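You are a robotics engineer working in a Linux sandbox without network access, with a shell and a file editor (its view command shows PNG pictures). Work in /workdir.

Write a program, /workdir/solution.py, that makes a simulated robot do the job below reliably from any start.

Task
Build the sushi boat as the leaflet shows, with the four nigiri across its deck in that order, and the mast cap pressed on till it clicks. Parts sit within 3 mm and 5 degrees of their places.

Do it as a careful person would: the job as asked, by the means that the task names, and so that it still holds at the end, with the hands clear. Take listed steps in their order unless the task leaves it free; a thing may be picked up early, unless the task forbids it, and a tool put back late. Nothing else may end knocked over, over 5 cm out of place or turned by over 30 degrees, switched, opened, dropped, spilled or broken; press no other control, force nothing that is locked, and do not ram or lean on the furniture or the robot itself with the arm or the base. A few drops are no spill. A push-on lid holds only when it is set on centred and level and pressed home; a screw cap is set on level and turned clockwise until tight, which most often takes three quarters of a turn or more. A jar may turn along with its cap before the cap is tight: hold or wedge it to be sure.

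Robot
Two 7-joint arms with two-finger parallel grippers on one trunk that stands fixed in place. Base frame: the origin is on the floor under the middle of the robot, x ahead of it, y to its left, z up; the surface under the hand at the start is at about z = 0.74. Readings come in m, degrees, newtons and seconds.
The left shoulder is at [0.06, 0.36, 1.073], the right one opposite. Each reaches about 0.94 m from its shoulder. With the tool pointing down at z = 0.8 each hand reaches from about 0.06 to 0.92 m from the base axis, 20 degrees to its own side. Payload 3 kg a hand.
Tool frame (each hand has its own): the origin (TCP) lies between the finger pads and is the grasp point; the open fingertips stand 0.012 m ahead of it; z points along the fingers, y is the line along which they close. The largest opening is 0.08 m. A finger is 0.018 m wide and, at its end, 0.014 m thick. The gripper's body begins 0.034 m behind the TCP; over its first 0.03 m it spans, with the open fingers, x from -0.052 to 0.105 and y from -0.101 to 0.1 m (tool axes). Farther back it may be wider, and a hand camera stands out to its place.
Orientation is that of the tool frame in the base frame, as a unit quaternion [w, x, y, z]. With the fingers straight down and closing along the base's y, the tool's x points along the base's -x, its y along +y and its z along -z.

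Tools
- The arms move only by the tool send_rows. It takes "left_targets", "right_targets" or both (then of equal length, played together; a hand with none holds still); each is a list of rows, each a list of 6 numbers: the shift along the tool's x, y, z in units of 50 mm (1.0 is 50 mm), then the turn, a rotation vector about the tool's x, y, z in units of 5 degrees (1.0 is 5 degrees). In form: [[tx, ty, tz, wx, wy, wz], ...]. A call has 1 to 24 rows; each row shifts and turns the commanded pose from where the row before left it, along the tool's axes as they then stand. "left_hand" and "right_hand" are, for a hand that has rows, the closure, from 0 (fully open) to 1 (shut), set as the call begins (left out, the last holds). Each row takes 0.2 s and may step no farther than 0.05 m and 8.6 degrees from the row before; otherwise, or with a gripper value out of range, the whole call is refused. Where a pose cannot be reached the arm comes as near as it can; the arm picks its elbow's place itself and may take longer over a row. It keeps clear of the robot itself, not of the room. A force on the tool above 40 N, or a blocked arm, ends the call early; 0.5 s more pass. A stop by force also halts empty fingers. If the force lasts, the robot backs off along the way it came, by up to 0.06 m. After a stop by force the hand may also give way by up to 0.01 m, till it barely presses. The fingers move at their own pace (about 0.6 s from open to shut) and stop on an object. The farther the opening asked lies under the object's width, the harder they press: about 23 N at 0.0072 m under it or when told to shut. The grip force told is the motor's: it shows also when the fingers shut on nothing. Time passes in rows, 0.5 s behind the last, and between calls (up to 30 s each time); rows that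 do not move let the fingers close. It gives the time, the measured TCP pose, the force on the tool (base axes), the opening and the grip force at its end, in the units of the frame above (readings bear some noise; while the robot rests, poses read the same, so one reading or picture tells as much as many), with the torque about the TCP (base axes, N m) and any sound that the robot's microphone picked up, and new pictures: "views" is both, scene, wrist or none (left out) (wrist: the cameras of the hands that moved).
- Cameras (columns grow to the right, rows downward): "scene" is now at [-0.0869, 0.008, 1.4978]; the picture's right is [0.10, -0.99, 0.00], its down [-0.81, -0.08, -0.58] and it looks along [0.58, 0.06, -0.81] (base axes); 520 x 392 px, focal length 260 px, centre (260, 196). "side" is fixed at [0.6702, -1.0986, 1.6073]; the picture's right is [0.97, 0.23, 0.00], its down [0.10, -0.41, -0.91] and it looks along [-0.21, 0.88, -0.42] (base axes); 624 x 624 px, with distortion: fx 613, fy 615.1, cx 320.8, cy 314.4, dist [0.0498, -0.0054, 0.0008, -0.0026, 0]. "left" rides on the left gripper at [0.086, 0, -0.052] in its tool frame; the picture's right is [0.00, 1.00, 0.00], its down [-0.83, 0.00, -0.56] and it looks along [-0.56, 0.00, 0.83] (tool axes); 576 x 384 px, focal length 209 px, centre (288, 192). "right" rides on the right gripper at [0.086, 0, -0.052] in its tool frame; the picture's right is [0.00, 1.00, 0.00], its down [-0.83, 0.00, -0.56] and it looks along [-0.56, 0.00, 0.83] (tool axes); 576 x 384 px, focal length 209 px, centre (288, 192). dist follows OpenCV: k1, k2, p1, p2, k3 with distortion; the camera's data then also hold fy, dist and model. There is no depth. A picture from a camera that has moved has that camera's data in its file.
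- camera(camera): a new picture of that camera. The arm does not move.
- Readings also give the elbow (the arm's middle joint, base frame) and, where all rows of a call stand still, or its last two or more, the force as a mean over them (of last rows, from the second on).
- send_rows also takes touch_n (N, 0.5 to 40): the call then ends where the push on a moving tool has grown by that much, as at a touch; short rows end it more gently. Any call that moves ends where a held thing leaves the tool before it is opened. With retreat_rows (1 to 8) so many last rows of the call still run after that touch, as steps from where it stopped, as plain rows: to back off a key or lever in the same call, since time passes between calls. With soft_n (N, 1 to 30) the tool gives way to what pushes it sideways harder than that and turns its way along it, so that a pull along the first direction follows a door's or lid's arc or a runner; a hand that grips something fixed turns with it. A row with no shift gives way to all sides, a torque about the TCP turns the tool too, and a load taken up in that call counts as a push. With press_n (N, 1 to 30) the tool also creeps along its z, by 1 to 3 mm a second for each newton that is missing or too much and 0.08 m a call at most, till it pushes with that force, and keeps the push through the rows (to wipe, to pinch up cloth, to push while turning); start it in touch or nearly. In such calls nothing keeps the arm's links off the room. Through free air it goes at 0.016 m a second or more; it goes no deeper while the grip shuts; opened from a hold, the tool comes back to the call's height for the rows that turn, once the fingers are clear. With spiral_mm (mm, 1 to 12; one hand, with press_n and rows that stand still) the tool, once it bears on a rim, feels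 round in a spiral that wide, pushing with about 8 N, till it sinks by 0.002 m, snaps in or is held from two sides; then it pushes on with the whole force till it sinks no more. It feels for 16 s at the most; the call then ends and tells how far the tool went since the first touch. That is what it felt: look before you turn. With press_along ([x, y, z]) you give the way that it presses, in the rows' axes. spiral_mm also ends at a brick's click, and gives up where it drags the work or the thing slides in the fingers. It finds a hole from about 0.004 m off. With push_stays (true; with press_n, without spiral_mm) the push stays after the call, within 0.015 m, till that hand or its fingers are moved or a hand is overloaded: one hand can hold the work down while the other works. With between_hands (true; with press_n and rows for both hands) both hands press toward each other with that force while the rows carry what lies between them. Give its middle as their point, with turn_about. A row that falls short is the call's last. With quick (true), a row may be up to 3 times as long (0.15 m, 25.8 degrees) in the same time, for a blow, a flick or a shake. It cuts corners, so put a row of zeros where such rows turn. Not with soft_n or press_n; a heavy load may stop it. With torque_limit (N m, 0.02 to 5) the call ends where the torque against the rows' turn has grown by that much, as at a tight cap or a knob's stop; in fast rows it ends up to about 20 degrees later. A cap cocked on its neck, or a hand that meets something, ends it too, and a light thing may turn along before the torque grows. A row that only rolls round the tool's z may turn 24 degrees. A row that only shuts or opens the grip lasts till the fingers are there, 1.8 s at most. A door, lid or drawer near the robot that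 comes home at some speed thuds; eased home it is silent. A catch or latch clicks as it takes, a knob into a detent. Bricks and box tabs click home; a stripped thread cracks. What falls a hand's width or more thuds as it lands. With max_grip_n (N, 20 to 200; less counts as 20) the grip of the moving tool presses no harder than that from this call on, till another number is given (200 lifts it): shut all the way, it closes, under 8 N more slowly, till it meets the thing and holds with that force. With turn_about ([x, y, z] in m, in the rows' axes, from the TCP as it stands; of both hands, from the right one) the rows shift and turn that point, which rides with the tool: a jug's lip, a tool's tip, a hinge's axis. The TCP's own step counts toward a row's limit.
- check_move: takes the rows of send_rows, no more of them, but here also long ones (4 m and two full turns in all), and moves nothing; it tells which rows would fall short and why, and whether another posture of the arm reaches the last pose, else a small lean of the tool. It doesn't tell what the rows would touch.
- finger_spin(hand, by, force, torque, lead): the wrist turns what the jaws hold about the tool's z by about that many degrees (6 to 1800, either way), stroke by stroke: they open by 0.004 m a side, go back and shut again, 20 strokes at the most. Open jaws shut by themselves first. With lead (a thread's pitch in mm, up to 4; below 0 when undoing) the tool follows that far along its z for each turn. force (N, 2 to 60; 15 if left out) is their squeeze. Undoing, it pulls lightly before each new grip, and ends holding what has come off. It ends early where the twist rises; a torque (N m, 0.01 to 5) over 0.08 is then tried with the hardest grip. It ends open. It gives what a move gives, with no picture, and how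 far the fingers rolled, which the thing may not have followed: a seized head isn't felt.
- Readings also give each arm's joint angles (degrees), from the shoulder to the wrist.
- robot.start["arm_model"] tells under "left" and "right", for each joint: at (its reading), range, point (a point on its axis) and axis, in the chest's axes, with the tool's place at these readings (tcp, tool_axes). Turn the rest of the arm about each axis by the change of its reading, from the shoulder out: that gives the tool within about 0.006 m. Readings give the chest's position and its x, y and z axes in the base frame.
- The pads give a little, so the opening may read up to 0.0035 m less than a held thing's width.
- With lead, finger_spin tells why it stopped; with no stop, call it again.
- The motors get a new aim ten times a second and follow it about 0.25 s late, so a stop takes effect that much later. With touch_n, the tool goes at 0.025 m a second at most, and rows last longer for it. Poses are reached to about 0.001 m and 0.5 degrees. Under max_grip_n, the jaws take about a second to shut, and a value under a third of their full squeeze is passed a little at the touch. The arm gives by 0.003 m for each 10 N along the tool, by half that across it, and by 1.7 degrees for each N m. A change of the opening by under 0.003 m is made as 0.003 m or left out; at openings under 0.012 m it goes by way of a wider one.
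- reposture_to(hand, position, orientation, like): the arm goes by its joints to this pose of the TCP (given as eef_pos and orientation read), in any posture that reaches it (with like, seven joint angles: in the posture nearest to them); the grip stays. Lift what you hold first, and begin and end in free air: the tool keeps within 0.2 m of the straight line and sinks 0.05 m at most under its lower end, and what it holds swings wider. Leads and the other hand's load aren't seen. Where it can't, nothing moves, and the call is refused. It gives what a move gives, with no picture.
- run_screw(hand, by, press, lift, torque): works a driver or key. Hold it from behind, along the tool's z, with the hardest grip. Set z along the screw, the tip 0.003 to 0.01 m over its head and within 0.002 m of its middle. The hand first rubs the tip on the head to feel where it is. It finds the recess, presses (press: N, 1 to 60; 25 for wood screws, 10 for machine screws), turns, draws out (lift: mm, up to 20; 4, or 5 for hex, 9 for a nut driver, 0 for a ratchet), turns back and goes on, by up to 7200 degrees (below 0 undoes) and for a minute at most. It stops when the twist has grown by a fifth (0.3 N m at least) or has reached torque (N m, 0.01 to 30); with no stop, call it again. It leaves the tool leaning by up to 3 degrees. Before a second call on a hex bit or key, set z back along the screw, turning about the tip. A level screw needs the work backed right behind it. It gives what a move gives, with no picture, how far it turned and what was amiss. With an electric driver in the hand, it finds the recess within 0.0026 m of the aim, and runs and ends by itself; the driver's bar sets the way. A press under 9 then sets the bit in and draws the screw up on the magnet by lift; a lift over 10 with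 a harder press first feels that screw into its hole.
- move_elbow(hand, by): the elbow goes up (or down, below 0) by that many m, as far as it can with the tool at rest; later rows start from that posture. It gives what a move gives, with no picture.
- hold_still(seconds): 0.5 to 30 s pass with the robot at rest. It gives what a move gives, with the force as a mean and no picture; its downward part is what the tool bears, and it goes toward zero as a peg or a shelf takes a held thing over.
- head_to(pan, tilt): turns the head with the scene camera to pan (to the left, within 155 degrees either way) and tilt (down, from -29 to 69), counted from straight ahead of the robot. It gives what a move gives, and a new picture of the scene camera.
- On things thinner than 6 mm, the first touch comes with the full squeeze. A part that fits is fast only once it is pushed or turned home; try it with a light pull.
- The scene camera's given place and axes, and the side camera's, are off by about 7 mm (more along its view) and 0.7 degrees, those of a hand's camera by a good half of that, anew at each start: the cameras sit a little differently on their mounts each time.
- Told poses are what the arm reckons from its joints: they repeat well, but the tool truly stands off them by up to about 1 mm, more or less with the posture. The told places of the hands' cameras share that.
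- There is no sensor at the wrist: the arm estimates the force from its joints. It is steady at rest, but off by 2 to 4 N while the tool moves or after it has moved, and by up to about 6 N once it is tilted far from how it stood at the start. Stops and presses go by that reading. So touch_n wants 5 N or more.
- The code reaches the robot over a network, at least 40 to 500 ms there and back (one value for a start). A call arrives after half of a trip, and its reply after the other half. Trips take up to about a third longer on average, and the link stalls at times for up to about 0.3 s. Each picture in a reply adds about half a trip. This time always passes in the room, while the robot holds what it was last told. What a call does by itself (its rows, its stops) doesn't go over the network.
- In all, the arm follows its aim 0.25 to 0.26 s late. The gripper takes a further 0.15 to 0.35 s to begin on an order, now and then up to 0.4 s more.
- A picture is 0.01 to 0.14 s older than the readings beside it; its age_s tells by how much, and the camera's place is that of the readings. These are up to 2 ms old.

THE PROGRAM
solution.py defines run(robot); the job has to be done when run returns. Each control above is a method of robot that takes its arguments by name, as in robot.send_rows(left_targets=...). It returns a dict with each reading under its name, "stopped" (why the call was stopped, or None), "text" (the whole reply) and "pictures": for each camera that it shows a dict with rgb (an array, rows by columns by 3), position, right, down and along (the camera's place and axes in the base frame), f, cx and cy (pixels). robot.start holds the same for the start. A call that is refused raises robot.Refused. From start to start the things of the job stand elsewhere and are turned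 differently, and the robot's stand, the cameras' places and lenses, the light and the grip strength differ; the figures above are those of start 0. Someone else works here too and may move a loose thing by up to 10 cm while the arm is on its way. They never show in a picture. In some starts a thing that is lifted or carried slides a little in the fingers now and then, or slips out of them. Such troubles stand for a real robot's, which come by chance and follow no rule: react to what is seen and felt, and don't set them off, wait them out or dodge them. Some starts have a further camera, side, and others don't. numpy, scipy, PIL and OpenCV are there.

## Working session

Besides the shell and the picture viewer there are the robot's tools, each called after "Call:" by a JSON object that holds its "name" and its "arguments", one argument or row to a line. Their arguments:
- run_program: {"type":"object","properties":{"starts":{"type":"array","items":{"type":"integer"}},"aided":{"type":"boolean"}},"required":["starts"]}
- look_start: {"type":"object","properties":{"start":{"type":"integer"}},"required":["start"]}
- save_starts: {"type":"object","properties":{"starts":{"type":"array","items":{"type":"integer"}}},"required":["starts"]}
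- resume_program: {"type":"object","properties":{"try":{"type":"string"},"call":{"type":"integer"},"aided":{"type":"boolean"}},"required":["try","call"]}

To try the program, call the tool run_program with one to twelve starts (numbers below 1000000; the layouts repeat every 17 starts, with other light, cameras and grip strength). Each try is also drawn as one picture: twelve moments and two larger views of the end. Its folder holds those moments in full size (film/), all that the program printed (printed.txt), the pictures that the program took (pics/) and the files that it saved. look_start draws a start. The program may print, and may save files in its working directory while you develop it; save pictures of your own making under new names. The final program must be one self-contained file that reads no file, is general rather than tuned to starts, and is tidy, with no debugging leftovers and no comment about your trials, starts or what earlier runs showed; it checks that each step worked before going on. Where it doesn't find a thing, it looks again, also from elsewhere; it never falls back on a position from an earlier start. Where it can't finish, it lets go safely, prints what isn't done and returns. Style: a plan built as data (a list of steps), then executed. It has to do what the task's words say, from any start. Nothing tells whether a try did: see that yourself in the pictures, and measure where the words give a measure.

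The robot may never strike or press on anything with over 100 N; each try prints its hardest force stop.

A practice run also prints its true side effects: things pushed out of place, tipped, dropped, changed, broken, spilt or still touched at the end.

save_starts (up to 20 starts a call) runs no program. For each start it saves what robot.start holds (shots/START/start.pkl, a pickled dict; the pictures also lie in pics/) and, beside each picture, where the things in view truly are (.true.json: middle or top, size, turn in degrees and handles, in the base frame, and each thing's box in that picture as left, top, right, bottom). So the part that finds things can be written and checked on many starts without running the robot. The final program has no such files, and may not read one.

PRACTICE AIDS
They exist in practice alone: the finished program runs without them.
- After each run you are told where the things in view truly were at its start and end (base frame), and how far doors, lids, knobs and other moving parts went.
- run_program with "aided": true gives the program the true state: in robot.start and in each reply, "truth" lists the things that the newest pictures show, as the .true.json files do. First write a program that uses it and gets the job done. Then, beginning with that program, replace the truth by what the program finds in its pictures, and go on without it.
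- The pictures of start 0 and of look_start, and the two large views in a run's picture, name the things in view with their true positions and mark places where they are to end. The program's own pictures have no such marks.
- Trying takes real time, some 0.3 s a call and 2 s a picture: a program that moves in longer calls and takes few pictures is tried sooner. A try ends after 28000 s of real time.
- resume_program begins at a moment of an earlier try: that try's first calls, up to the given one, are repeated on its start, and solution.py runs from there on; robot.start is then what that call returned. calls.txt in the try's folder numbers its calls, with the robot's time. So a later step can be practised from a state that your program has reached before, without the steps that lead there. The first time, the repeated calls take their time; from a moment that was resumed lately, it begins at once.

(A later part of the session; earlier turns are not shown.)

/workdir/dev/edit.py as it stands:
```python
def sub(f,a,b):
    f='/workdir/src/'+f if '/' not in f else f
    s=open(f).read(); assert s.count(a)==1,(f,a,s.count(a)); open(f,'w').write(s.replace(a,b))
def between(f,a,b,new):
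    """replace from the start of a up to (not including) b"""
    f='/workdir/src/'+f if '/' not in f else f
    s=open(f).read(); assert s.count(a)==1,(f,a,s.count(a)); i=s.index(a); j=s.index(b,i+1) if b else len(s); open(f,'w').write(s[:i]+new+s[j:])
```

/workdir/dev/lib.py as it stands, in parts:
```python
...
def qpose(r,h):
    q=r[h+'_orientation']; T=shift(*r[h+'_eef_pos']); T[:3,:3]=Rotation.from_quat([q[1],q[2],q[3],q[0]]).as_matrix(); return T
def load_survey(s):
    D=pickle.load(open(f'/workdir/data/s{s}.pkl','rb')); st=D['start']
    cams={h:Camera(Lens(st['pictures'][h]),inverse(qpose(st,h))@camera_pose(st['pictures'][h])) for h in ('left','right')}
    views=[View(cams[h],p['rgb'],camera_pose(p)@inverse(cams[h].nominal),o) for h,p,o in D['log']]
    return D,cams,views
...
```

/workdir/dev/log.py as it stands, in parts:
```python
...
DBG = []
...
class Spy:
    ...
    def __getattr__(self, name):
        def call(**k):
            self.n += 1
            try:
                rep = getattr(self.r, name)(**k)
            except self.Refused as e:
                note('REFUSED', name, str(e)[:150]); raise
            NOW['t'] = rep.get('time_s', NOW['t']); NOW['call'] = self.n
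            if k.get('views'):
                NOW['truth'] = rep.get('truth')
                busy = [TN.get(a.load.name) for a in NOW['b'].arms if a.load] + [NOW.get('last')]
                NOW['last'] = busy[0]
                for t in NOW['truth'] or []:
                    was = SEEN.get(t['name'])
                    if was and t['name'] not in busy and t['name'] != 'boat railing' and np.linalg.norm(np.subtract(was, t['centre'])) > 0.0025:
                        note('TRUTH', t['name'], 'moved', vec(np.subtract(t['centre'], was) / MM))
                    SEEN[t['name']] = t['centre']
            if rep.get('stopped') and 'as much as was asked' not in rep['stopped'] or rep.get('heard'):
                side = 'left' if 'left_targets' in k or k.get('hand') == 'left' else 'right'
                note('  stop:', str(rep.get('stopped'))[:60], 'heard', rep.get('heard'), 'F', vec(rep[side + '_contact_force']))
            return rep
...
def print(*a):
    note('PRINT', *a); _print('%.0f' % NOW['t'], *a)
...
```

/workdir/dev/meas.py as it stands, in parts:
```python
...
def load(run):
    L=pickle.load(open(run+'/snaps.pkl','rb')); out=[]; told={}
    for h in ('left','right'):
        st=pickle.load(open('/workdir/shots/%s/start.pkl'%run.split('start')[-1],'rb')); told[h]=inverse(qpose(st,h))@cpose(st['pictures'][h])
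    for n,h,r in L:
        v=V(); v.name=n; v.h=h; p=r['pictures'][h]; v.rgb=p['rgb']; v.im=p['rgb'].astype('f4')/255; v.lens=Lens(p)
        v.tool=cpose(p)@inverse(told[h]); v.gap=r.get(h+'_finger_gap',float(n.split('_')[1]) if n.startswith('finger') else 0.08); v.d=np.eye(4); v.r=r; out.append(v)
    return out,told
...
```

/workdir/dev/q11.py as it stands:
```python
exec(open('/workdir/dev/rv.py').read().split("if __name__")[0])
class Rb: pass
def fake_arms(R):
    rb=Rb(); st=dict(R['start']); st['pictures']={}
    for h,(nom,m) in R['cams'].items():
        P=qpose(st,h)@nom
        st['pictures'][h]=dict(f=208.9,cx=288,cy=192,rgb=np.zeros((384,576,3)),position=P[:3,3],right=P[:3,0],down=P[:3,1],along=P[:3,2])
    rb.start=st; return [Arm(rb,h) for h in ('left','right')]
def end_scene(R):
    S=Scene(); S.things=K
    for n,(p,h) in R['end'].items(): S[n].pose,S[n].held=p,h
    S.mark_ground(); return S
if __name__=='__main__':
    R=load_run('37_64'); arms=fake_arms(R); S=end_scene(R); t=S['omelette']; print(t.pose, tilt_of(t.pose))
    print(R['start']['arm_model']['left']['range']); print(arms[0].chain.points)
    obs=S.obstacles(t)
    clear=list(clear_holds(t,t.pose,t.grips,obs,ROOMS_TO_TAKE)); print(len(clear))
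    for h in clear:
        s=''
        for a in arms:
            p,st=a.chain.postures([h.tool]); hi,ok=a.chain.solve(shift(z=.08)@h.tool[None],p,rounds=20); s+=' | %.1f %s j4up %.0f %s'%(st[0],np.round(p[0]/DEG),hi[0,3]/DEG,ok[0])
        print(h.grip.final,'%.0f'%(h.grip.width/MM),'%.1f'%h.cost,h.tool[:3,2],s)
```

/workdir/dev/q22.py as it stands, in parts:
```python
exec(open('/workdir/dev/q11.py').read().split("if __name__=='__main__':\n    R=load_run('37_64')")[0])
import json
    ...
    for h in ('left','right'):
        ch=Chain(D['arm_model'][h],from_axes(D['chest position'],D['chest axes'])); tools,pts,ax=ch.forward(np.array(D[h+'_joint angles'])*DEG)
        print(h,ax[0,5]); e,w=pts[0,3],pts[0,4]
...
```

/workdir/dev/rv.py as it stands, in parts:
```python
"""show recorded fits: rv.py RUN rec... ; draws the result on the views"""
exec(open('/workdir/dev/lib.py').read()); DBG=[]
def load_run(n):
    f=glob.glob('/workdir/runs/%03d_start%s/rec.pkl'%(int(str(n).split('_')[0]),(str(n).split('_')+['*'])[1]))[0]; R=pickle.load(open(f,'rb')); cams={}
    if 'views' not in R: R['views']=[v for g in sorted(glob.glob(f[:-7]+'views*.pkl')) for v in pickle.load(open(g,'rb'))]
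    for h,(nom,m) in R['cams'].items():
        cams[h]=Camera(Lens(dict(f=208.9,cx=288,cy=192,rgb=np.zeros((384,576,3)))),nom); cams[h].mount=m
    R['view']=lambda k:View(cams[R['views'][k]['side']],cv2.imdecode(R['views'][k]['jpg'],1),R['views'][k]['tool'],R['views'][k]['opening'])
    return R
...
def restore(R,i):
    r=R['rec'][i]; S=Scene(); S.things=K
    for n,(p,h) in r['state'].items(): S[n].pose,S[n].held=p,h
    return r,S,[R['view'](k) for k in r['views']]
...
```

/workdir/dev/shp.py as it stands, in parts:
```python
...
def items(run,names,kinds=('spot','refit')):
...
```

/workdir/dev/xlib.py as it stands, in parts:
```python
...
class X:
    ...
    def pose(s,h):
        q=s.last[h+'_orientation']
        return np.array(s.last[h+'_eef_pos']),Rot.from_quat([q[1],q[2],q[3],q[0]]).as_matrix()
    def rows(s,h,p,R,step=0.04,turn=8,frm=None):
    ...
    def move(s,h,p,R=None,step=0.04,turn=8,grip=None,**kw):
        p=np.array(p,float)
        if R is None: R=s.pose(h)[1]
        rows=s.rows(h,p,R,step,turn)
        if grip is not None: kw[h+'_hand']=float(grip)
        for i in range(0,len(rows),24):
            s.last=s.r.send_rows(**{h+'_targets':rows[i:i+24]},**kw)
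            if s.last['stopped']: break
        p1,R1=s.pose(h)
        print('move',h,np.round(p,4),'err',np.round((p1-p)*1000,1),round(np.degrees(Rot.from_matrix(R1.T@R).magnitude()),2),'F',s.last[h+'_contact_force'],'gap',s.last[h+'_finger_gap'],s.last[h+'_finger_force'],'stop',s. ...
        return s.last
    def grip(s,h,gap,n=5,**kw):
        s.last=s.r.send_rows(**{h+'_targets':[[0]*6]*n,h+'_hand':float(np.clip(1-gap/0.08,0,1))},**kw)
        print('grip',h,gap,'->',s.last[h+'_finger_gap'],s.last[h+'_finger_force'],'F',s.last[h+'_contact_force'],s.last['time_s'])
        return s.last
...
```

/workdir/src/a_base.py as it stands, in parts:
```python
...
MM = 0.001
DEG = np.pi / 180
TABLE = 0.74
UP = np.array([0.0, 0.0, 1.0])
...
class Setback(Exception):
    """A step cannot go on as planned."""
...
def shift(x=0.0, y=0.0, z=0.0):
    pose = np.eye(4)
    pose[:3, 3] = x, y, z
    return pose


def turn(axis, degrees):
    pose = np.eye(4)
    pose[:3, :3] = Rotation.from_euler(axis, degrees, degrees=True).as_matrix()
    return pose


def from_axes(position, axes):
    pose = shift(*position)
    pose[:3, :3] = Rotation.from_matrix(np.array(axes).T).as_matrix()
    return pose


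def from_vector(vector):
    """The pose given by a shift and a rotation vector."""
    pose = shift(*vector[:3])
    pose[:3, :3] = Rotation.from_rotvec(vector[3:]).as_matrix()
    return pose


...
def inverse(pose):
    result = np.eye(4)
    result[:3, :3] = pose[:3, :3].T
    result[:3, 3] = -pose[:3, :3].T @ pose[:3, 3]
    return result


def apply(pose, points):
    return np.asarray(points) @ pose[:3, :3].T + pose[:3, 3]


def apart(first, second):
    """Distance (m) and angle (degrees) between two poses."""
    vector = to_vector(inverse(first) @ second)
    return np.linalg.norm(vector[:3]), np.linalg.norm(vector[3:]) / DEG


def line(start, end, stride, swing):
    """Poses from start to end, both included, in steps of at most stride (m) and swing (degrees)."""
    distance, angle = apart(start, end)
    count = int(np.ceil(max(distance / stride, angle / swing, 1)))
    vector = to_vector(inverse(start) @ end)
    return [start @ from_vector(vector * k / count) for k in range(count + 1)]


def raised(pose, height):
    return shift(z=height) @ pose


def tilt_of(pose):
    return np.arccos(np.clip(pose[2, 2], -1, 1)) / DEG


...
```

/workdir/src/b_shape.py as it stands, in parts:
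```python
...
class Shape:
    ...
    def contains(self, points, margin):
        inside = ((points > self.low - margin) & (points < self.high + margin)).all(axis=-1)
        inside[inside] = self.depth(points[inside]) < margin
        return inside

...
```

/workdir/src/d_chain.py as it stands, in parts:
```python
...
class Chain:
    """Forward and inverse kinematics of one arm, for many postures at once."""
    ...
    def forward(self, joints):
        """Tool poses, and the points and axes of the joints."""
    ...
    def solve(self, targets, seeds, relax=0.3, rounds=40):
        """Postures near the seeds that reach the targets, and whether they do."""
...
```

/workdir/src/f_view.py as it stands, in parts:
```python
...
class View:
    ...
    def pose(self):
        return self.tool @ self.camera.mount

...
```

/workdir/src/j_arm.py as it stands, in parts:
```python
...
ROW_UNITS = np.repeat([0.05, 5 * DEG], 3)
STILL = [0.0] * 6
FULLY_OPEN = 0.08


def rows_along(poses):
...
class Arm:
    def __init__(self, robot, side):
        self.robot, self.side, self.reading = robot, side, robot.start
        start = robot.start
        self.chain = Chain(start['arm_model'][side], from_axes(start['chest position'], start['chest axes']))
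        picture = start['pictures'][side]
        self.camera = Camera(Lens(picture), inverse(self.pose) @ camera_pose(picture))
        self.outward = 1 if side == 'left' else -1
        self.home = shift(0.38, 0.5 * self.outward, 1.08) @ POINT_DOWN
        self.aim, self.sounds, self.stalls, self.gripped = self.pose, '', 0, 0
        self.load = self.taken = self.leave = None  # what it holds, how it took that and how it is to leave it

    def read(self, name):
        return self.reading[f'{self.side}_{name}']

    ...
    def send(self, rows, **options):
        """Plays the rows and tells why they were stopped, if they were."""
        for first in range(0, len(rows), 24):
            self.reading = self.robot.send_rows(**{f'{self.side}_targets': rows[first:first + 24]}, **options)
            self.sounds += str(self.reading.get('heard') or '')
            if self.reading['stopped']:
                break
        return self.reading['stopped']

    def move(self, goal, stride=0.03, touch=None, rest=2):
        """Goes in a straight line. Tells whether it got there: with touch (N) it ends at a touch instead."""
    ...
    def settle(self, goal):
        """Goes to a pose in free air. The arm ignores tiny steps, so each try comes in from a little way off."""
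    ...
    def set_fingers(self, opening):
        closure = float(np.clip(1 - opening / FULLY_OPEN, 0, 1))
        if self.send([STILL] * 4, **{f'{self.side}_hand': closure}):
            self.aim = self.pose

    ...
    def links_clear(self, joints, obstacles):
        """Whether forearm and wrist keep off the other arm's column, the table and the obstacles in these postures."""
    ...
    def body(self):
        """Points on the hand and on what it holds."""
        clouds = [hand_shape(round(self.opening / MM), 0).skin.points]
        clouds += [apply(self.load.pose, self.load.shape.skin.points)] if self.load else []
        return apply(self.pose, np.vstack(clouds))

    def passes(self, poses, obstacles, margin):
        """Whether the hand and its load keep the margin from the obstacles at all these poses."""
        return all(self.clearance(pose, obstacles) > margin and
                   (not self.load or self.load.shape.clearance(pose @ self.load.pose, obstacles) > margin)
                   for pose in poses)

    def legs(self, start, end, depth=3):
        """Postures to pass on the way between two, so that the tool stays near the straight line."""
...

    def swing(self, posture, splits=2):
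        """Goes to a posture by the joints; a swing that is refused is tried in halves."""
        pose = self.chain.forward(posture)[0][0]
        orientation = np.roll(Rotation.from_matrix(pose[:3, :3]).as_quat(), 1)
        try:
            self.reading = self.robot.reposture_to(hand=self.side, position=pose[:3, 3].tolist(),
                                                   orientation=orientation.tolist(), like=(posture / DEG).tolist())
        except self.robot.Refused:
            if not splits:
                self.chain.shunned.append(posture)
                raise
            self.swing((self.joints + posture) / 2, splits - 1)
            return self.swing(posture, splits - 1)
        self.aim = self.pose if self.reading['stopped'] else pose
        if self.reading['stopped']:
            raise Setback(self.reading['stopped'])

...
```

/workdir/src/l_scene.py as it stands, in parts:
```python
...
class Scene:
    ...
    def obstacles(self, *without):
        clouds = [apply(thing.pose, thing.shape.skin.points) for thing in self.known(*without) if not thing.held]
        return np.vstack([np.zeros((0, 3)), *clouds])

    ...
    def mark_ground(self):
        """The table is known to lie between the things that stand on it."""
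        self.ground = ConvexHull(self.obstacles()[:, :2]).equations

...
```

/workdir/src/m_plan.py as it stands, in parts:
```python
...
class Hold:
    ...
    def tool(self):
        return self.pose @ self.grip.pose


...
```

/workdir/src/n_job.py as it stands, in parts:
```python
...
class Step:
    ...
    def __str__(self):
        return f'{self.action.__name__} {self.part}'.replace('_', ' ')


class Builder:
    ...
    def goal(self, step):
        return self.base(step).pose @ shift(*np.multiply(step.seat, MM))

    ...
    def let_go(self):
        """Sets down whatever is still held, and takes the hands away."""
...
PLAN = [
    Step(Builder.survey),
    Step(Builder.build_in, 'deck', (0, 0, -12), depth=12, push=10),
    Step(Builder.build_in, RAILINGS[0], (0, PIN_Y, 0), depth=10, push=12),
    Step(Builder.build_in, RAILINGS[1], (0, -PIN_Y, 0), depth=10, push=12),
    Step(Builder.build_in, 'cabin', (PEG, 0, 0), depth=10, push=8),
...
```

View /workdir/v/d.png

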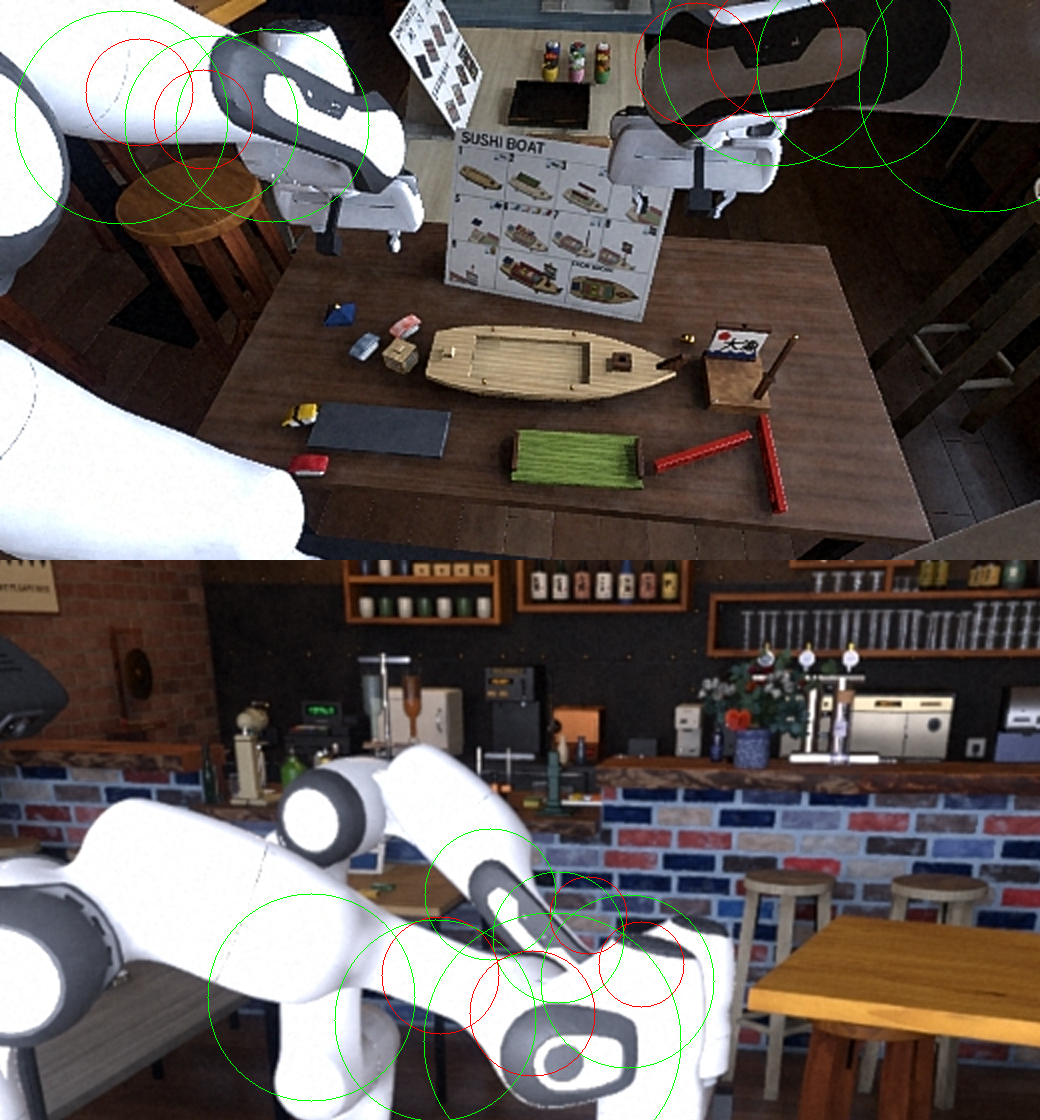

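```bash
cd /workdir; export OMP_NUM_THREADS=1 OPENBLAS_NUM_THREADS=1; cat > /tmp/e.py <<'EOF'
exec(open('dev/edit.py').read())
between('j_arm.py', "        tools, points, _ = self.chain.forward(joints)\n        elbow", "            bottom = centres", '''        tools, points, axes = self.chain.forward(joints)
        elbow, wrist, knuckle = points[:, 3], points[:, 4], tools[:, :3, 3] - 0.21 * tools[:, :3, 2]
        bulge, column = wrist - 0.075 * self.outward * axes[:, 5], self.chain.points[0] * [1, -1, 1]
        if np.linalg.norm((np.vstack([wrist, knuckle, tools[:, :3, 3]]) - column)[:, :2], axis=1).min() < 0.21:
            return False
        for centres, radius in ((wrist, 0.105), (np.vstack([bulge, (elbow + 3 * bulge) / 4]), 0.07),
                                (np.vstack([(elbow + wrist) / 2, (elbow + 3 * wrist) / 4, knuckle]), 0.08)):
''')
EOF
python /tmp/e.py; cat dev/t8.py dev/all8.sh; grep -B4 -A3 -m1 "1640.9 PARK" runs/042_start110/log.txt | cut -c1-150;  grep -B3 -E "no free way|fell short" runs/042_start68/log.txt | cut -c1-150
```

```text
exec(open('/workdir/dev/cal.py').read())
def symerr(t,P,n):
    best=min(np.linalg.norm(to_vector(inverse(t.pose)@P@turn('z',360*k/n))[3:])/DEG for k in range(n))
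    return np.linalg.norm(apply(P,t.shape.middle)-t.middle)/MM,best
DBG=[]
for s in (map(int,sys.argv[1:]) if sys.argv[1:] else STARTS):
    _,ccal,_,T,N=load_cal(s); D,cams,views=load_survey(s); t0=time.time(); line_=f'{s:2d}'; log=[]
    for h in cams:
        p=D['start']['pictures'][h]; views.append(View(cams[h],p['rgb'],camera_pose(p)@inverse(cams[h].nominal),0.08))
    K=make_things(); known=lambda:[t for t in K.values() if t.pose is not None]
    def loc(n,lifts=(0,)):
        DBG.clear(); K[n].pose=find(K[n],views,known(),lifts,UP,np.inf)
        tr=[t for t in T if t.name[:5]==n.replace('other ','')[:5]]
        for _,q,tot,most,sup in DBG: log.append((s,n,min(symerr(t,q,K[n].folds)[0] for t in tr),tot,most,sup,q is K[n].pose))
    loc('hull')
    K['hull'].pose=levelled(K['hull']); adjust({K['hull']:FLAT},views,known(),(14,12,12,10,10,8,8,6,6,4,4,3,3,2),list(cams.values()))
    big=['slate','deck','railing','other railing','roof','cabin']
    for n in ['leaflet']+big: loc(n)
    big=[n for n in big if K[n].pose is not None]
    for n in big: K[n].pose=levelled(K[n])
    adjust({K[n]:FLAT for n in ['hull']+big if K[n].pose is not None},views,known(),(8,8,6,6,5,5,4,4,3,3,2,2,1.5,1.5),list(cams.values()))
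    for n in NIGIRI: loc(n,(0,12))
    loc('sail',[26])
    if K['sail'].pose is not None:
        tr=[K['stand'].at(K['sail'].pose@sp@inverse(SAIL_ON_STAND)) for sp in K['sail'].spins]
        sup=[fit(t,LEVEL,views,known()) for t in tr]; K['stand'].pose=tr[np.argmax(sup)].pose; line_+=' st %.2f/%.2f'%(max(sup),min(sup))
        K['mast'].pose=K['stand'].pose@MAST_IN_STAND; K['sail'].pose=K['stand'].pose@SAIL_ON_STAND
    loc('cap',(0,12))
    for n,th in K.items():
        if th.pose is None: line_+=' '+n+' NONE!'; continue
        t=min((t for t in T if t.name[:5]==n.replace('other ','')[:5]),key=lambda t:np.linalg.norm(t.middle-th.middle))
        d,a=symerr(t,th.pose,th.folds)
        if t.tilt and n!='cap': a=abs(tilt_of(th.pose)-t.tilt)
        if d>2.5 or a>4: line_+=f' {n[:4]} {d:.0f}/{a:.0f}'+('!' if d>8 or a>15 else ' ')
    line_+=' cams '+' '.join('%.1f/%.2f'%(apart(cams[h].mount,ccal[h].mount)[0]/MM,apart(cams[h].mount,ccal[h].mount)[1]) for h in cams)
    print(line_,'%.0fs'%(time.time()-t0),flush=True); pickle.dump(log,open(f'/tmp/log{s}.pkl','wb'))
    pickle.dump(dict(poses={n:t.pose for n,t in K.items()},mounts={h:c.mount for h,c in cams.items()}),open(f'/workdir/data/found{s}.pk','wb'))
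export OMP_NUM_THREADS=1 OPENBLAS_NUM_THREADS=1; (python dev/t8.py 0 1 2 3 4 5 6 7 8 9 10 11 12 > /tmp/a.txt &  python dev/t8.py 13 14 15 16 17 21 22 23 25 27 29 30 > /tmp/b.txt; wait); cat /tmp/a.txt /tmp/b.txt | cut -c1-330
1639.9   lowered False pecks 1 at [0.2 -0.4 110.8 -0.2 -0.0 -0.2]
1639.9 PRINT Setback: the sail did not go home
1639.9 RECOVER
1640.9  #338 sail  held 0.73 err[-1.2 -2.4 2.0] yaw0.2 tilt0/3
1640.9 PARK sail
1640.9 PRINT Setback: found no free way
1640.9 RECOVER
1640.9  #339 sail  held 0.73 err[-1.2 -2.4 2.0] yaw0.2 tilt0/3
 241.5   shows True v43 0.89 col0.084
 241.5 IN PLACE railing
 241.5 APPROACH other railing right cost1.0 w12 open30 lean15 [0.0 0.0 22.0] call 130
 256.7 PRINT Setback: found no free way
--
 278.2  #36 spot other railing 3 views ratio0.92 sup0.94 moved2 err[-0.2 -0.5 -0.2] yaw0.1 tilt0/0
 278.2   shows True v48 0.96 col0.092
 278.2 GRASP other railing
 284.7 PRINT Setback: the arm fell short
--
 512.5   shows True v96 0.75 col0.191
 512.5 IN PLACE roof
 512.5 APPROACH tuna left cost3.0 w27 open39 lean20 [0.0 0.0 21.0] call 300
 517.8 PRINT Setback: found no free way
--
 558.2  #72 tuna  held 0.72 err[0.1 -1.0 -0.1] yaw-0.2 tilt0/0
 558.2   gap26.9 force1.6 in hand [-0.2 0.1 0.0 -0.0 0.0 0.0]
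 558.2 PARK tuna
 558.2 PRINT Setback: found no free way
 558.2 RECOVER
 558.2  #73 tuna  held 0.72 err[0.1 -1.0 -0.1] yaw-0.2 tilt0/0
 561.1 PARK tuna
 561.1 PRINT Setback: found no free way
 561.1 RECOVER
 562.5  #74 tuna  held 0.72 err[0.1 -0.7 0.2] yaw-0.3 tilt0/0
 564.8 PARK tuna
 564.8 PRINT Setback: found no free way
```

```bash
cd /workdir; export OMP_NUM_THREADS=1 OPENBLAS_NUM_THREADS=1; ls dev data | tr '\n' ' '; echo; cat > dev/why.py <<'EOF'
def why(self, goal, obstacles):
    posture, strain = self.chain.postures([goal]); lowest = min(self.aim[2, 3], goal[2, 3])
    out=['from',np.round(self.aim[:3,3],3),np.round(self.joints/DEG),'to',np.round(goal[:3,3],3),np.round(posture[0]/DEG),'%.1f'%strain[0],self.links_clear(posture, obstacles)]
    for level in np.arange(lowest, max(lowest, 1.15) + 0.01, 0.025):
        risen, over = (raised(pose, max(0, level - pose[2, 3])) for pose in (self.aim, goal))
        if not self.passes([risen, over], obstacles, 0.015): out.append('ends'); continue
        ends, reached = self.chain.solve(np.array([risen, over]), [self.joints, posture[0]], relax=0, rounds=15)
        if not reached[1]: out.append('ik-over'); continue
        if np.greater(apart(self.chain.forward(ends[0])[0][0], risen), (0.02, 6)).any(): out.append('ik-risen'); continue
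        postures = self.legs(*ends)
        path = np.vstack([np.linspace(a, b, 2 + int(np.abs(b - a).max() / (2.5 * DEG))) for a, b in zip([ends[0]] + postures, postures)])
        out.append('path'*(not self.passes(self.chain.forward(path)[0], obstacles, 0.015))+'Links'*(not self.links_clear(path, obstacles))+'Up'*(not self.passes(line(self.aim, risen, 0.01, 6)[1:], obstacles, 0))+'Down'*(not self.passes(line(goal, over, 0.01, 6), obstacles, 0)) or 'ok')
    return ' '.join(map(str,out))
EOF
cat > dev/q23.py <<'EOF'
exec(open('/workdir/dev/q11.py').read().split("if __name__=='__main__':\n    R=load_run('37_64')")[0]); exec(open('/workdir/dev/why.py').read())
def put(arm,T,opening,like=None):
    j=arm.chain.postures([T])[0][0]; q=Rotation.from_matrix(T[:3,:3]).as_quat()
    arm.reading=dict(arm.reading); s=arm.side
    arm.reading.update({s+'_eef_pos':T[:3,3],s+'_orientation':np.roll(q,1),s+'_joint angles':j/DEG,s+'_finger_gap':opening}); arm.aim=T
R=load_run('42_110'); arms=fake_arms(R); r,S,V=restore(R,338); v=R['views'][r['views'][0]]; a=arms[v['side']=='right']; put(a,v['read'],v['opening']); a.load=S['sail']
r0=R['rec'][124]; home=r0['state']['sail'][0]
for sp in S['sail'].spins: print(why(a,raised(home@sp,0.049)@inverse(a.load.pose),S.obstacles()))
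print(home[:3,3],S['stand'].pose[:3,3],S['leaflet'].pose[:3,3])
EOF
python dev/q23.py
```

```text
data: calib.pkl colours.pkl found0.pk found1.pk found10.pk found11.pk found12.pk found13.pk found14.pk found15.pk found16.pk found17.pk found2.pk found21.pk found22.pk found23.pk found25.pk found27.pk found29.pk found3.pk found30.pk found4.pk found5.pk found6.pk found7.pk found8.pk found9.pk old s0.pkl s1.pkl s10.pkl s11.pkl s12.pkl s13.pkl s14.pkl s15.pkl s16.pkl s17.pkl s2.pkl s21.pkl s22.pkl s23.pkl s25.pkl s27.pkl s29.pkl s3.pkl s30.pkl s4.pkl s5.pkl s6.pkl s7.pkl s8.pkl s9.pkl  dev: all6.sh all8.sh all9.sh build.sh cal.py drop.py e1.py e2.py e3.py e4.py e5.py e6.py e7.py e8.py e9.py edit.py g1.py g2.py hull_fit.pkl lib.py log.py m_hull.py m_mast.py m_nig.py m_parts.py maps.py meas.py mont.py ms.py ms2.py ms3.py ms4.py ortho.py p1.py p2.py pal.py probe1.py probe2.py q1.py q10.py q11.py q12.py q13.py q14.py q15.py q16.py q17.py q18.py q19.py q2.py q20.py q21.py q22.py q3.py q4.py q5.py q6.py q7.py q8.py q9.py r1.py rm.py rv.py rz.py sharp.py sheet.py shp.py sl.py so.py src_old sum.sh sv.py t1.py t2.py t3.py t4.py t5.py t6.py t7.py t8.py t9.py top.py truthfit.py ts.py x1.py xlib.py xlib2.py z.py 
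from [0.63 0.22 1.06] [ 10.   6.   1. 113.  15.  59. -87.] to [ 0.66 -0.2   0.9 ] [ 41.  60.   1.  52.  10.  60. -53.] 0.0 True ends ends ends ends ends ends ends ik-over ik-over ik-over ik-over
from [0.63 0.22 1.06] [ 10.   6.   1. 113.  15.  59. -87.] to [ 0.66 -0.2   0.9 ] [0. 0. 0. 0. 0. 0. 0.] inf True ends ends ends ends ends ends ends ik-over ik-over ik-over ik-over
[ 0.66 -0.2   0.77] [ 0.62 -0.21  0.74] [0.87 0.19 0.74]
```

```bash
cd /workdir; export OMP_NUM_THREADS=1 OPENBLAS_NUM_THREADS=1; cat > /tmp/e.py <<'EOF'
exec(open('dev/edit.py').read())
between('j_arm.py', "    def routes(self, goal, obstacles):", "            ends, reached = self.chain.solve", '''    def well_clear(self, pose, obstacles):
        """The pose, raised till the hand and its load have room to swing."""
        poses = [raised(pose, rise) for rise in np.arange(0, 0.3, 0.0125)]
        return next((pose for pose in poses if self.passes([pose], obstacles, 0.015)), poses[-1])

    def routes(self, goal, obstacles):
        """Free ways to the goal, the lowest first: each is a pose to rise to and the postures to swing through."""
        posture, strain = self.chain.postures([goal])
        if not (np.isfinite(strain[0]) and self.links_clear(posture, obstacles)):
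            return
        clear = np.array([self.well_clear(pose, obstacles) for pose in (self.aim, goal)])
        lowest = clear[:, 2, 3].min()
        for level in np.arange(lowest, max(lowest, 1.15) + 0.01, 0.025):
            risen, over = (raised(pose, max(0, level - pose[2, 3])) for pose in clear)
''')
EOF
python /tmp/e.py
cat > dev/why.py <<'EOF'
def why(self, goal, obstacles):
    posture, strain = self.chain.postures([goal]); clear = np.array([self.well_clear(pose, obstacles) for pose in (self.aim, goal)]); lowest = clear[:, 2, 3].min()
    out=[self.side,'from',np.round(self.aim[:3,3],3),np.round(self.joints/DEG),'to',np.round(goal[:3,3],3),np.round(posture[0]/DEG),'%.1f'%strain[0],self.links_clear(posture, obstacles)]
    for level in np.arange(lowest, max(lowest, 1.15) + 0.01, 0.025):
        risen, over = (raised(pose, max(0, level - pose[2, 3])) for pose in clear)
        ends, reached = self.chain.solve(np.array([risen, over]), [self.joints, posture[0]], relax=0, rounds=15)
        if not reached[1]: out.append('ikO'); continue
        if np.greater(apart(self.chain.forward(ends[0])[0][0], risen), (0.02, 6)).any(): out.append('ikR'); continue
        postures = self.legs(*ends)
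        path = np.vstack([np.linspace(a, b, 2 + int(np.abs(b - a).max() / (2.5 * DEG))) for a, b in zip([ends[0]] + postures, postures)])
        out.append('P'*(not self.passes(self.chain.forward(path)[0], obstacles, 0.015))+'L'*(not self.links_clear(path, obstacles))+'U'*(not self.passes(line(self.aim, risen, 0.01, 6)[1:], obstacles, 0))+'D'*(not self.passes(line(goal, over, 0.01, 6), obstacles, 0)) or 'ok')
    return ' '.join(map(str,out))
EOF
cat > dev/paper.py <<'EOF'
"""dry runs of the whole plan on a paper robot with perfect sight: paper.py P_MOVE P_DROP seed..."""
exec(open('/workdir/dev/lib.py').read()); exec(open('/workdir/dev/why.py').read()); DBG=[]
import types, traceback
P_MOVE,P_DROP=map(float,sys.argv[1:3]); OUT=[]; G={}
class Refused(Exception): pass
class Paper:
    Refused=Refused
    def __init__(s,start):
        s.start=start; s.r={k:v for k,v in start.items() if k!='pictures'}; s.calls=0
        s.ch={h:Chain(start['arm_model'][h],from_axes(start['chest position'],start['chest axes'])) for h in ('left','right')}
        s.cmd={h:qpose(start,h) for h in s.ch}
    def put(s,h,j):
        T=s.ch[h].forward(j)[0][0]
        s.r=dict(s.r,**{h+'_joint angles':j/DEG,h+'_eef_pos':T[:3,3],h+'_orientation':np.roll(Rotation.from_matrix(T[:3,:3]).as_quat(),1),'stopped':None}); s.calls+=1; return s.r
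    def send_rows(s,**k):
        h='left' if 'left_targets' in k else 'right'; j=np.array(s.r[h+'_joint angles'])*DEG; last=s.cmd[h]
        for n,row in enumerate(k[h+'_targets']):
            s.cmd[h]=s.cmd[h]@from_vector(np.array(row)*ROW_UNITS)
            if apart(last,s.cmd[h])[0]>0.03 or n==len(k[h+'_targets'])-1: j=s.ch[h].solve(s.cmd[h][None],[j],relax=0,rounds=8)[0][0]; last=s.cmd[h]
        if h+'_hand' in k: s.r=dict(s.r,**{h+'_finger_gap':max(0.08*(1-k[h+'_hand']),G.get('width',0))})
        return s.put(h,j)
    def reposture_to(s,hand,position,orientation,like):
        j=np.array(like)*DEG; s.cmd[hand]=s.ch[hand].forward(j)[0][0]; return s.put(hand,j)
def scatter(b,thing,centre,radius,rests):
    S=b.scene; obs=S.obstacles(thing)
    for _ in range(300):
        rest=rests[R.integers(len(rests))]; d=R.normal(size=2); d*=radius*R.uniform(.3,1)/np.linalg.norm(d)
        p=turn('z',R.uniform(0,360))@rest if rest is not None else thing.pose
        p=shift(*(centre[:2]+d-apply(p,thing.shape.middle)[:2]))@p; p=raised(p,TABLE-thing.shape.lowest(p)); m=apply(p,thing.shape.middle)
        if 0.26<m[0]<0.8 and abs(m[1])<0.58 and not thing.shape.contains(apply(inverse(p),obs[:,:]*[1,1,0]+[0,0,m[2]]),0.003).any(): thing.pose=p; return
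class Fake(Builder):
    def survey(b,step): b.scene.mark_ground()
    def locate(b,thing,views,near=UP,radius=np.inf):
        if thing in G['lost']:
            scatter(b,thing,G['lost'].pop(thing),0.12,thing.rests); OUT.append('drop %s t%.0f'%(thing.name,tilt_of(thing.pose)))
        elif thing.grips and not thing.hangs and thing not in b.scene.built and R.random()<P_MOVE:
            scatter(b,thing,thing.middle,0.1,[None]); OUT.append('move '+thing.name)
        return True
    def refit(b,*a): return True
    def refit_base(b,*a): pass
    def follow_load(b,arm,view): return arm.load not in G['lost']
    def gone(b,*a): return False
    def in_place(b,step,arm,views):
        t=b.scene[step.part]; g=b.goal(step); good=np.linalg.norm((t.pose-g)[:3,3])<0.004
        b.scene.built=[p for p in b.scene.built if p is not t]+[t]*bool(good)
        if good: t.pose=g
        return good
    def close_on(b,thing,hold):
        G['width']=hold.grip.width; Builder.close_on(b,thing,hold); G['width']=0; G['picks']+=1
    def grasp(b,thing,hold,depth):
        Builder.grasp(b,thing,hold,depth)
        if R.random()<P_DROP and thing.name!='deck':
            G['lost'][thing]=hold.tool[:3,3] if R.random()<.5 else hold.arm.leave.pose[:3,3]; raise Setback('dropped')
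    def lower(b,arm,pose,depth=0,push=6):
        home=pose@inverse(arm.load.pose); arm.settle(raised(home,(depth+4)*MM)); arm.move(home,0.002); return True
    def travel(b,arm,goal):
        try: Builder.travel(b,arm,goal)
        except Setback:
            others=[o.body() for o in b.arms if o is not arm and not o.at_home]
            OUT.append('\n   WHY %s %s'%(sys._getframe(2).f_code.co_name,why(arm,goal,np.vstack([b.scene.obstacles(),*others])))); raise
    def hand_over(b,g): OUT.append('relay'); Builder.hand_over(b,g)
    def pull_out(b,t): OUT.append('pull '+t.name); Builder.pull_out(b,t)
Arm.take_picture=lambda a:None; Arm.feels=lambda a,f=0:not a.load or a.load not in G['lost']
Arm.squeeze_gently=lambda a,w,o:a.set_fingers(w)
def _press(a,f): a.sounds+='snap'
Arm.press=_press; _move=Arm.move
Arm.move=lambda a,g,stride=.03,touch=None,rest=2:_move(a,g,stride,touch,rest) and sys._getframe(1).f_code.co_name!='attempt'
fit=adjust=track=lambda *a:1
_print=print
def print(*a):
    if a[-1].__str__()!='dropped': OUT.append('['+' '.join(map(str,a)).replace('Setback: ','')[:110]+']')
def one(seed):
    global R
    s=seed%17; R=np.random.default_rng(seed); D=pickle.load(open(f'/workdir/data/s{s}.pkl','rb')); F=pickle.load(open(f'/workdir/data/found{s}.pk','rb'))
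    OUT.clear(); G.clear(); G.update(lost={},picks=0); rb=Paper(D['start']); b=Fake(rb); t0=time.process_time()
    for n,p in F['poses'].items(): b.scene[n].pose=p
    ok=True
    for step in PLAN:
        try: (Fake.survey if step.action is Builder.survey else step.action)(b,step)
        except Setback as e:
            OUT.append('STOPPED at %s: %s'%(step,e)); ok=False
            pickle.dump(({n:(t.pose,t.held) for n,t in b.scene.things.items()},rb.r),open(f'/tmp/paper{seed}.pk','wb')); break
        except Exception: OUT.append(traceback.format_exc()[-700:]); ok=False; break
    b.let_go()
    out=[x if n==1 else x+'*%d'%n for x,n in ((k,len(list(g))) for k,g in itertools.groupby(OUT))]
    _print(seed,'L%d'%s,'ok' if ok else 'FAIL','picks',G['picks'],'cpu%.0f'%(time.process_time()-t0),'; '.join(out[:14]+out[14:][-2:]),flush=True)
if __name__=='__main__':
    for seed in sys.argv[3:]: one(int(seed))
EOF
cat > dev/allp.sh <<'EOF'
export OMP_NUM_THREADS=1 OPENBLAS_NUM_THREADS=1
(python dev/paper.py $1 $2 $(seq $3 2 $4) > /tmp/pa.txt 2>&1 & python dev/paper.py $1 $2 $(seq $(($3+1)) 2 $4) > /tmp/pb.txt 2>&1; wait); cat /tmp/pa.txt /tmp/pb.txt | cut -c1-300
EOF
python dev/q23.py; time python dev/paper.py 0 0 0
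```

```text
left from [0.63 0.22 1.06] [ 10.   6.   1. 113.  15.  59. -87.] to [ 0.66 -0.2   0.9 ] [ 41.  60.   1.  52.  10.  60. -53.] 0.0 True ok ok ok ok ok ok ikO ikO ikO ikO ikO
left from [0.63 0.22 1.06] [ 10.   6.   1. 113.  15.  59. -87.] to [ 0.66 -0.2   0.9 ] [0. 0. 0. 0. 0. 0. 0.] inf True ikO ikO ikO ikO ikO ikO ikO ikO ikO ikO ikO
[ 0.66 -0.2   0.77] [ 0.62 -0.21  0.74] [0.87 0.19 0.74]
0 L0 FAIL picks 8 cpu81 
   WHY look_near right from [ 0.4  -0.38  0.83] [  -0.    8.  -19.  155. -114.   -8.   96.] to [ 0.35 -0.34  0.81] [  43.    9.  -26.  157.  146.   -1. -129.] 1.4 True P P P P ikR ikR ikO ikO ikO ikO ikO ikO ikO ikO; [found no free way]; 
   WHY go right from [ 0.4  -0.38  0.86] [  53.   10.  -70.  151. -128.  -17.  115.] to [ 0.38 -0.5   1.08] [-24. -36.   0. 152.   0.  65. -24.] 0.0 True P P P ikR ikR ikR ikR ikR ikR ikR ikR ikR; [found no free way]; 
   WHY go right from [ 0.4  -0.38  0.89] [  78.   16.  -96.  151. -126.  -25.  115.] to [ 0.38 -0.5   1.08] [-24. -36.   0. 152.   0.  65. -24.] 0.0 True P P ikR ikR ikR ikR ikR ikR ikR ikR ikR; [found no free way]; 
   WHY go right from [ 0.4  -0.38  0.92] [  87.   23. -106.  150. -126.  -29.  115.] to [ 0.38 -0.5   1.08] [-24. -36.   0. 152.   0.  65. -24.] 0.0 True P ikR ikR ikR ikR ikR ikR ikR ikR ikR; [found no free way]; 
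   WHY look_near left from [0.5  0.21 0.9 ] [  23.    3.   -5.  145.    0.   32. -161.] to [0.27 0.4  0.81] [0. 0. 0. 0. 0. 0. 0.] inf True ikO ikO ikO ikO ikO ikO ikO ikO ikO ikO ikO ikO ikO ikO; [found no free way]; 
   WHY park left from [0.27 0.4  0.79] [ -44.   22.   -2.  159. -127.  -20.   -3.] to [0.3  0.07 0.79] [  49.   17.    1.  146.    2.   37. -177.] 0.0 True P P P P ikR ikR ikR ikR ikR ikR ikR ikR ikR ikR ikR; [found no free way]; 
   WHY park left from [0.27 0.4  0.82] [ -36.   16.   -8.  159. -134.  -25.    7.] to [0.3  0.07 0.79] [  49.   17.    1.  146.    2.   37. -177.] 0.0 True P P P P ikR ikR ikR ikR ikR ikR ikR ikR ikR ikR ikR; [found no free way]; 
   WHY park left from [0.27 0.4  0.97] [ -16.  -13.  -18.  153. -160.  -29.   51.] to [0.3  0.07 0.79] [  49.   17.    1.  146.    2.   37. -177.] 0.0 True ikR ikR ikR ikR ikR ikR ikR ikR ikR ikR ikR ikR ikR ikR ikR; [found no free way]
real	1m24.362s
user	1m21.812s
sys	0m0.140s
```

```bash
cd /workdir; export OMP_NUM_THREADS=1 OPENBLAS_NUM_THREADS=1; cat > /tmp/e.py <<'EOF'
exec(open('dev/edit.py').read())
between('j_arm.py', "    def well_clear(self, pose, obstacles):", "    def swing(self", '''    def ladder(self, pose, posture, obstacles):
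        """Poses from this one straight up, as far as the arm can go, each with its posture."""
        poses = np.array([raised(pose, rise) for rise in np.arange(0.0125, max(0.06, 1.16 - pose[2, 3]), 0.0125)])
        postures, reached = self.chain.solve(poses, [posture] * len(poses), relax=0, rounds=15)
        free = [good and self.passes([above], obstacles, 0) for above, good in zip(poses, reached)]
        rungs = [(pose, posture), *zip(poses, postures)][:1 + [*free, False].index(False)]
        return [rung for rung in rungs[:-1] if self.passes(rung[:1], obstacles, 0.015)][::2] + rungs[-1:]

    def routes(self, goal, obstacles):
        """Free ways to the goal, the simplest first: each is a pose to rise to and the postures to swing through."""
        (posture,), (strain,) = self.chain.postures([goal])
        if not (np.isfinite(strain) and self.links_clear(posture, obstacles) and self.passes([goal], obstacles, 0)):
            return
        ups, downs = self.ladder(self.aim, self.joints, obstacles), self.ladder(goal, posture, obstacles)
        heights = [np.array([pose[2, 3] for pose, _ in rungs]) for rungs in (ups, downs)]
        pairs = dict.fromkeys(tuple(np.abs(own - level).argmin() for own in heights) for level in np.sort(np.hstack(heights)))
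        for by_hub, (up, down) in itertools.product((False, True), pairs):
            (risen, start), (_, end) = ups[up], downs[down]
            hub = np.r_[start[0] + end[0], 2 * RELAXED, start[6] + end[6]] / 2
            postures = self.legs(start, hub) + self.legs(hub, end) if by_hub else self.legs(start, end)
            path = np.vstack([np.linspace(a, b, 2 + int(np.abs(b - a).max() / (2.5 * DEG)))
                              for a, b in zip([start] + postures, postures)])
            if self.passes(self.chain.forward(path)[0], obstacles, 0.015) and self.links_clear(path, obstacles):
                yield risen, postures

''')
sub('j_arm.py', "FULLY_OPEN = 0.08\n", "FULLY_OPEN = 0.08\nRELAXED = np.array([-10, 0, 120, 0, 70]) * DEG  # the inner joints, with the hand high up and pointing down\n")
EOF
python /tmp/e.py
cat > dev/why.py <<'EOF'
def why(self, goal, obstacles):
    (posture,), (strain,) = self.chain.postures([goal])
    out=[self.side,'from',np.round(self.aim[:3,3],3),np.round(self.joints/DEG).astype(int).tolist(),'to',np.round(goal[:3,3],3),np.round(posture/DEG).astype(int).tolist(),'%.1f'%strain,'links'*(not self.links_clear(posture, obstacles)),'goal'*(not self.passes([goal],obstacles,0))]
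    if not np.isfinite(strain): return ' '.join(map(str,out))
    ups, downs = self.ladder(self.aim, self.joints, obstacles), self.ladder(goal, posture, obstacles)
    out+=['up %.2f-%.2f'%(r[0][0][2,3],r[-1][0][2,3])+'!'*(not self.passes(r[-1][:1],obstacles,.015)) for r in (ups,downs)]
    start,end=ups[-1][1],downs[-1][1]; hub = np.r_[start[0] + end[0], 2 * RELAXED, start[6] + end[6]] / 2
    for a0,b0 in ((start,end),(start,hub),(hub,end)):
        postures=self.legs(a0,b0)
        path = np.vstack([np.linspace(a, b, 2 + int(np.abs(b - a).max() / (2.5 * DEG))) for a, b in zip([a0] + postures, postures)])
        out.append('P'*(not self.passes(self.chain.forward(path)[0], obstacles, 0.015))+'L'*(not self.links_clear(path, obstacles)) or 'ok')
    return ' '.join(map(str,out))
EOF
python dev/q23.py; time timeout 570 bash dev/allp.sh 0 0 0 9
```

```text
left from [0.63 0.22 1.06] [10, 6, 1, 113, 15, 59, -87] to [ 0.66 -0.2   0.9 ] [41, 60, 1, 52, 10, 60, -53] 0.0   up 1.07-1.16 up 0.90-1.04 ok ok ok
left from [0.63 0.22 1.06] [10, 6, 1, 113, 15, 59, -87] to [ 0.66 -0.2   0.9 ] [0, 0, 0, 0, 0, 0, 0] inf  
[ 0.66 -0.2   0.77] [ 0.62 -0.21  0.74] [0.87 0.19 0.74]
0 L0 ok picks 15 cpu116 
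   WHY look_near left from [0.5  0.21 0.9 ] [23, 3, -5, 145, 0, 32, -161] to [0.27 0.4  0.81] [0, 0, 0, 0, 0, 0, 0] inf  ; [found no free way]
2 L2 ok picks 13 cpu77 
4 L4 ok picks 13 cpu75 
6 L6 ok picks 14 cpu114 
8 L8 ok picks 13 cpu67 
1 L1 ok picks 12 cpu58 
3 L3 ok picks 12 cpu74 
5 L5 ok picks 13 cpu69 
7 L7 ok picks 13 cpu69 
9 L9 ok picks 13 cpu133 
real	7m41.550s
user	14m13.201s
sys	0m0.580s
```

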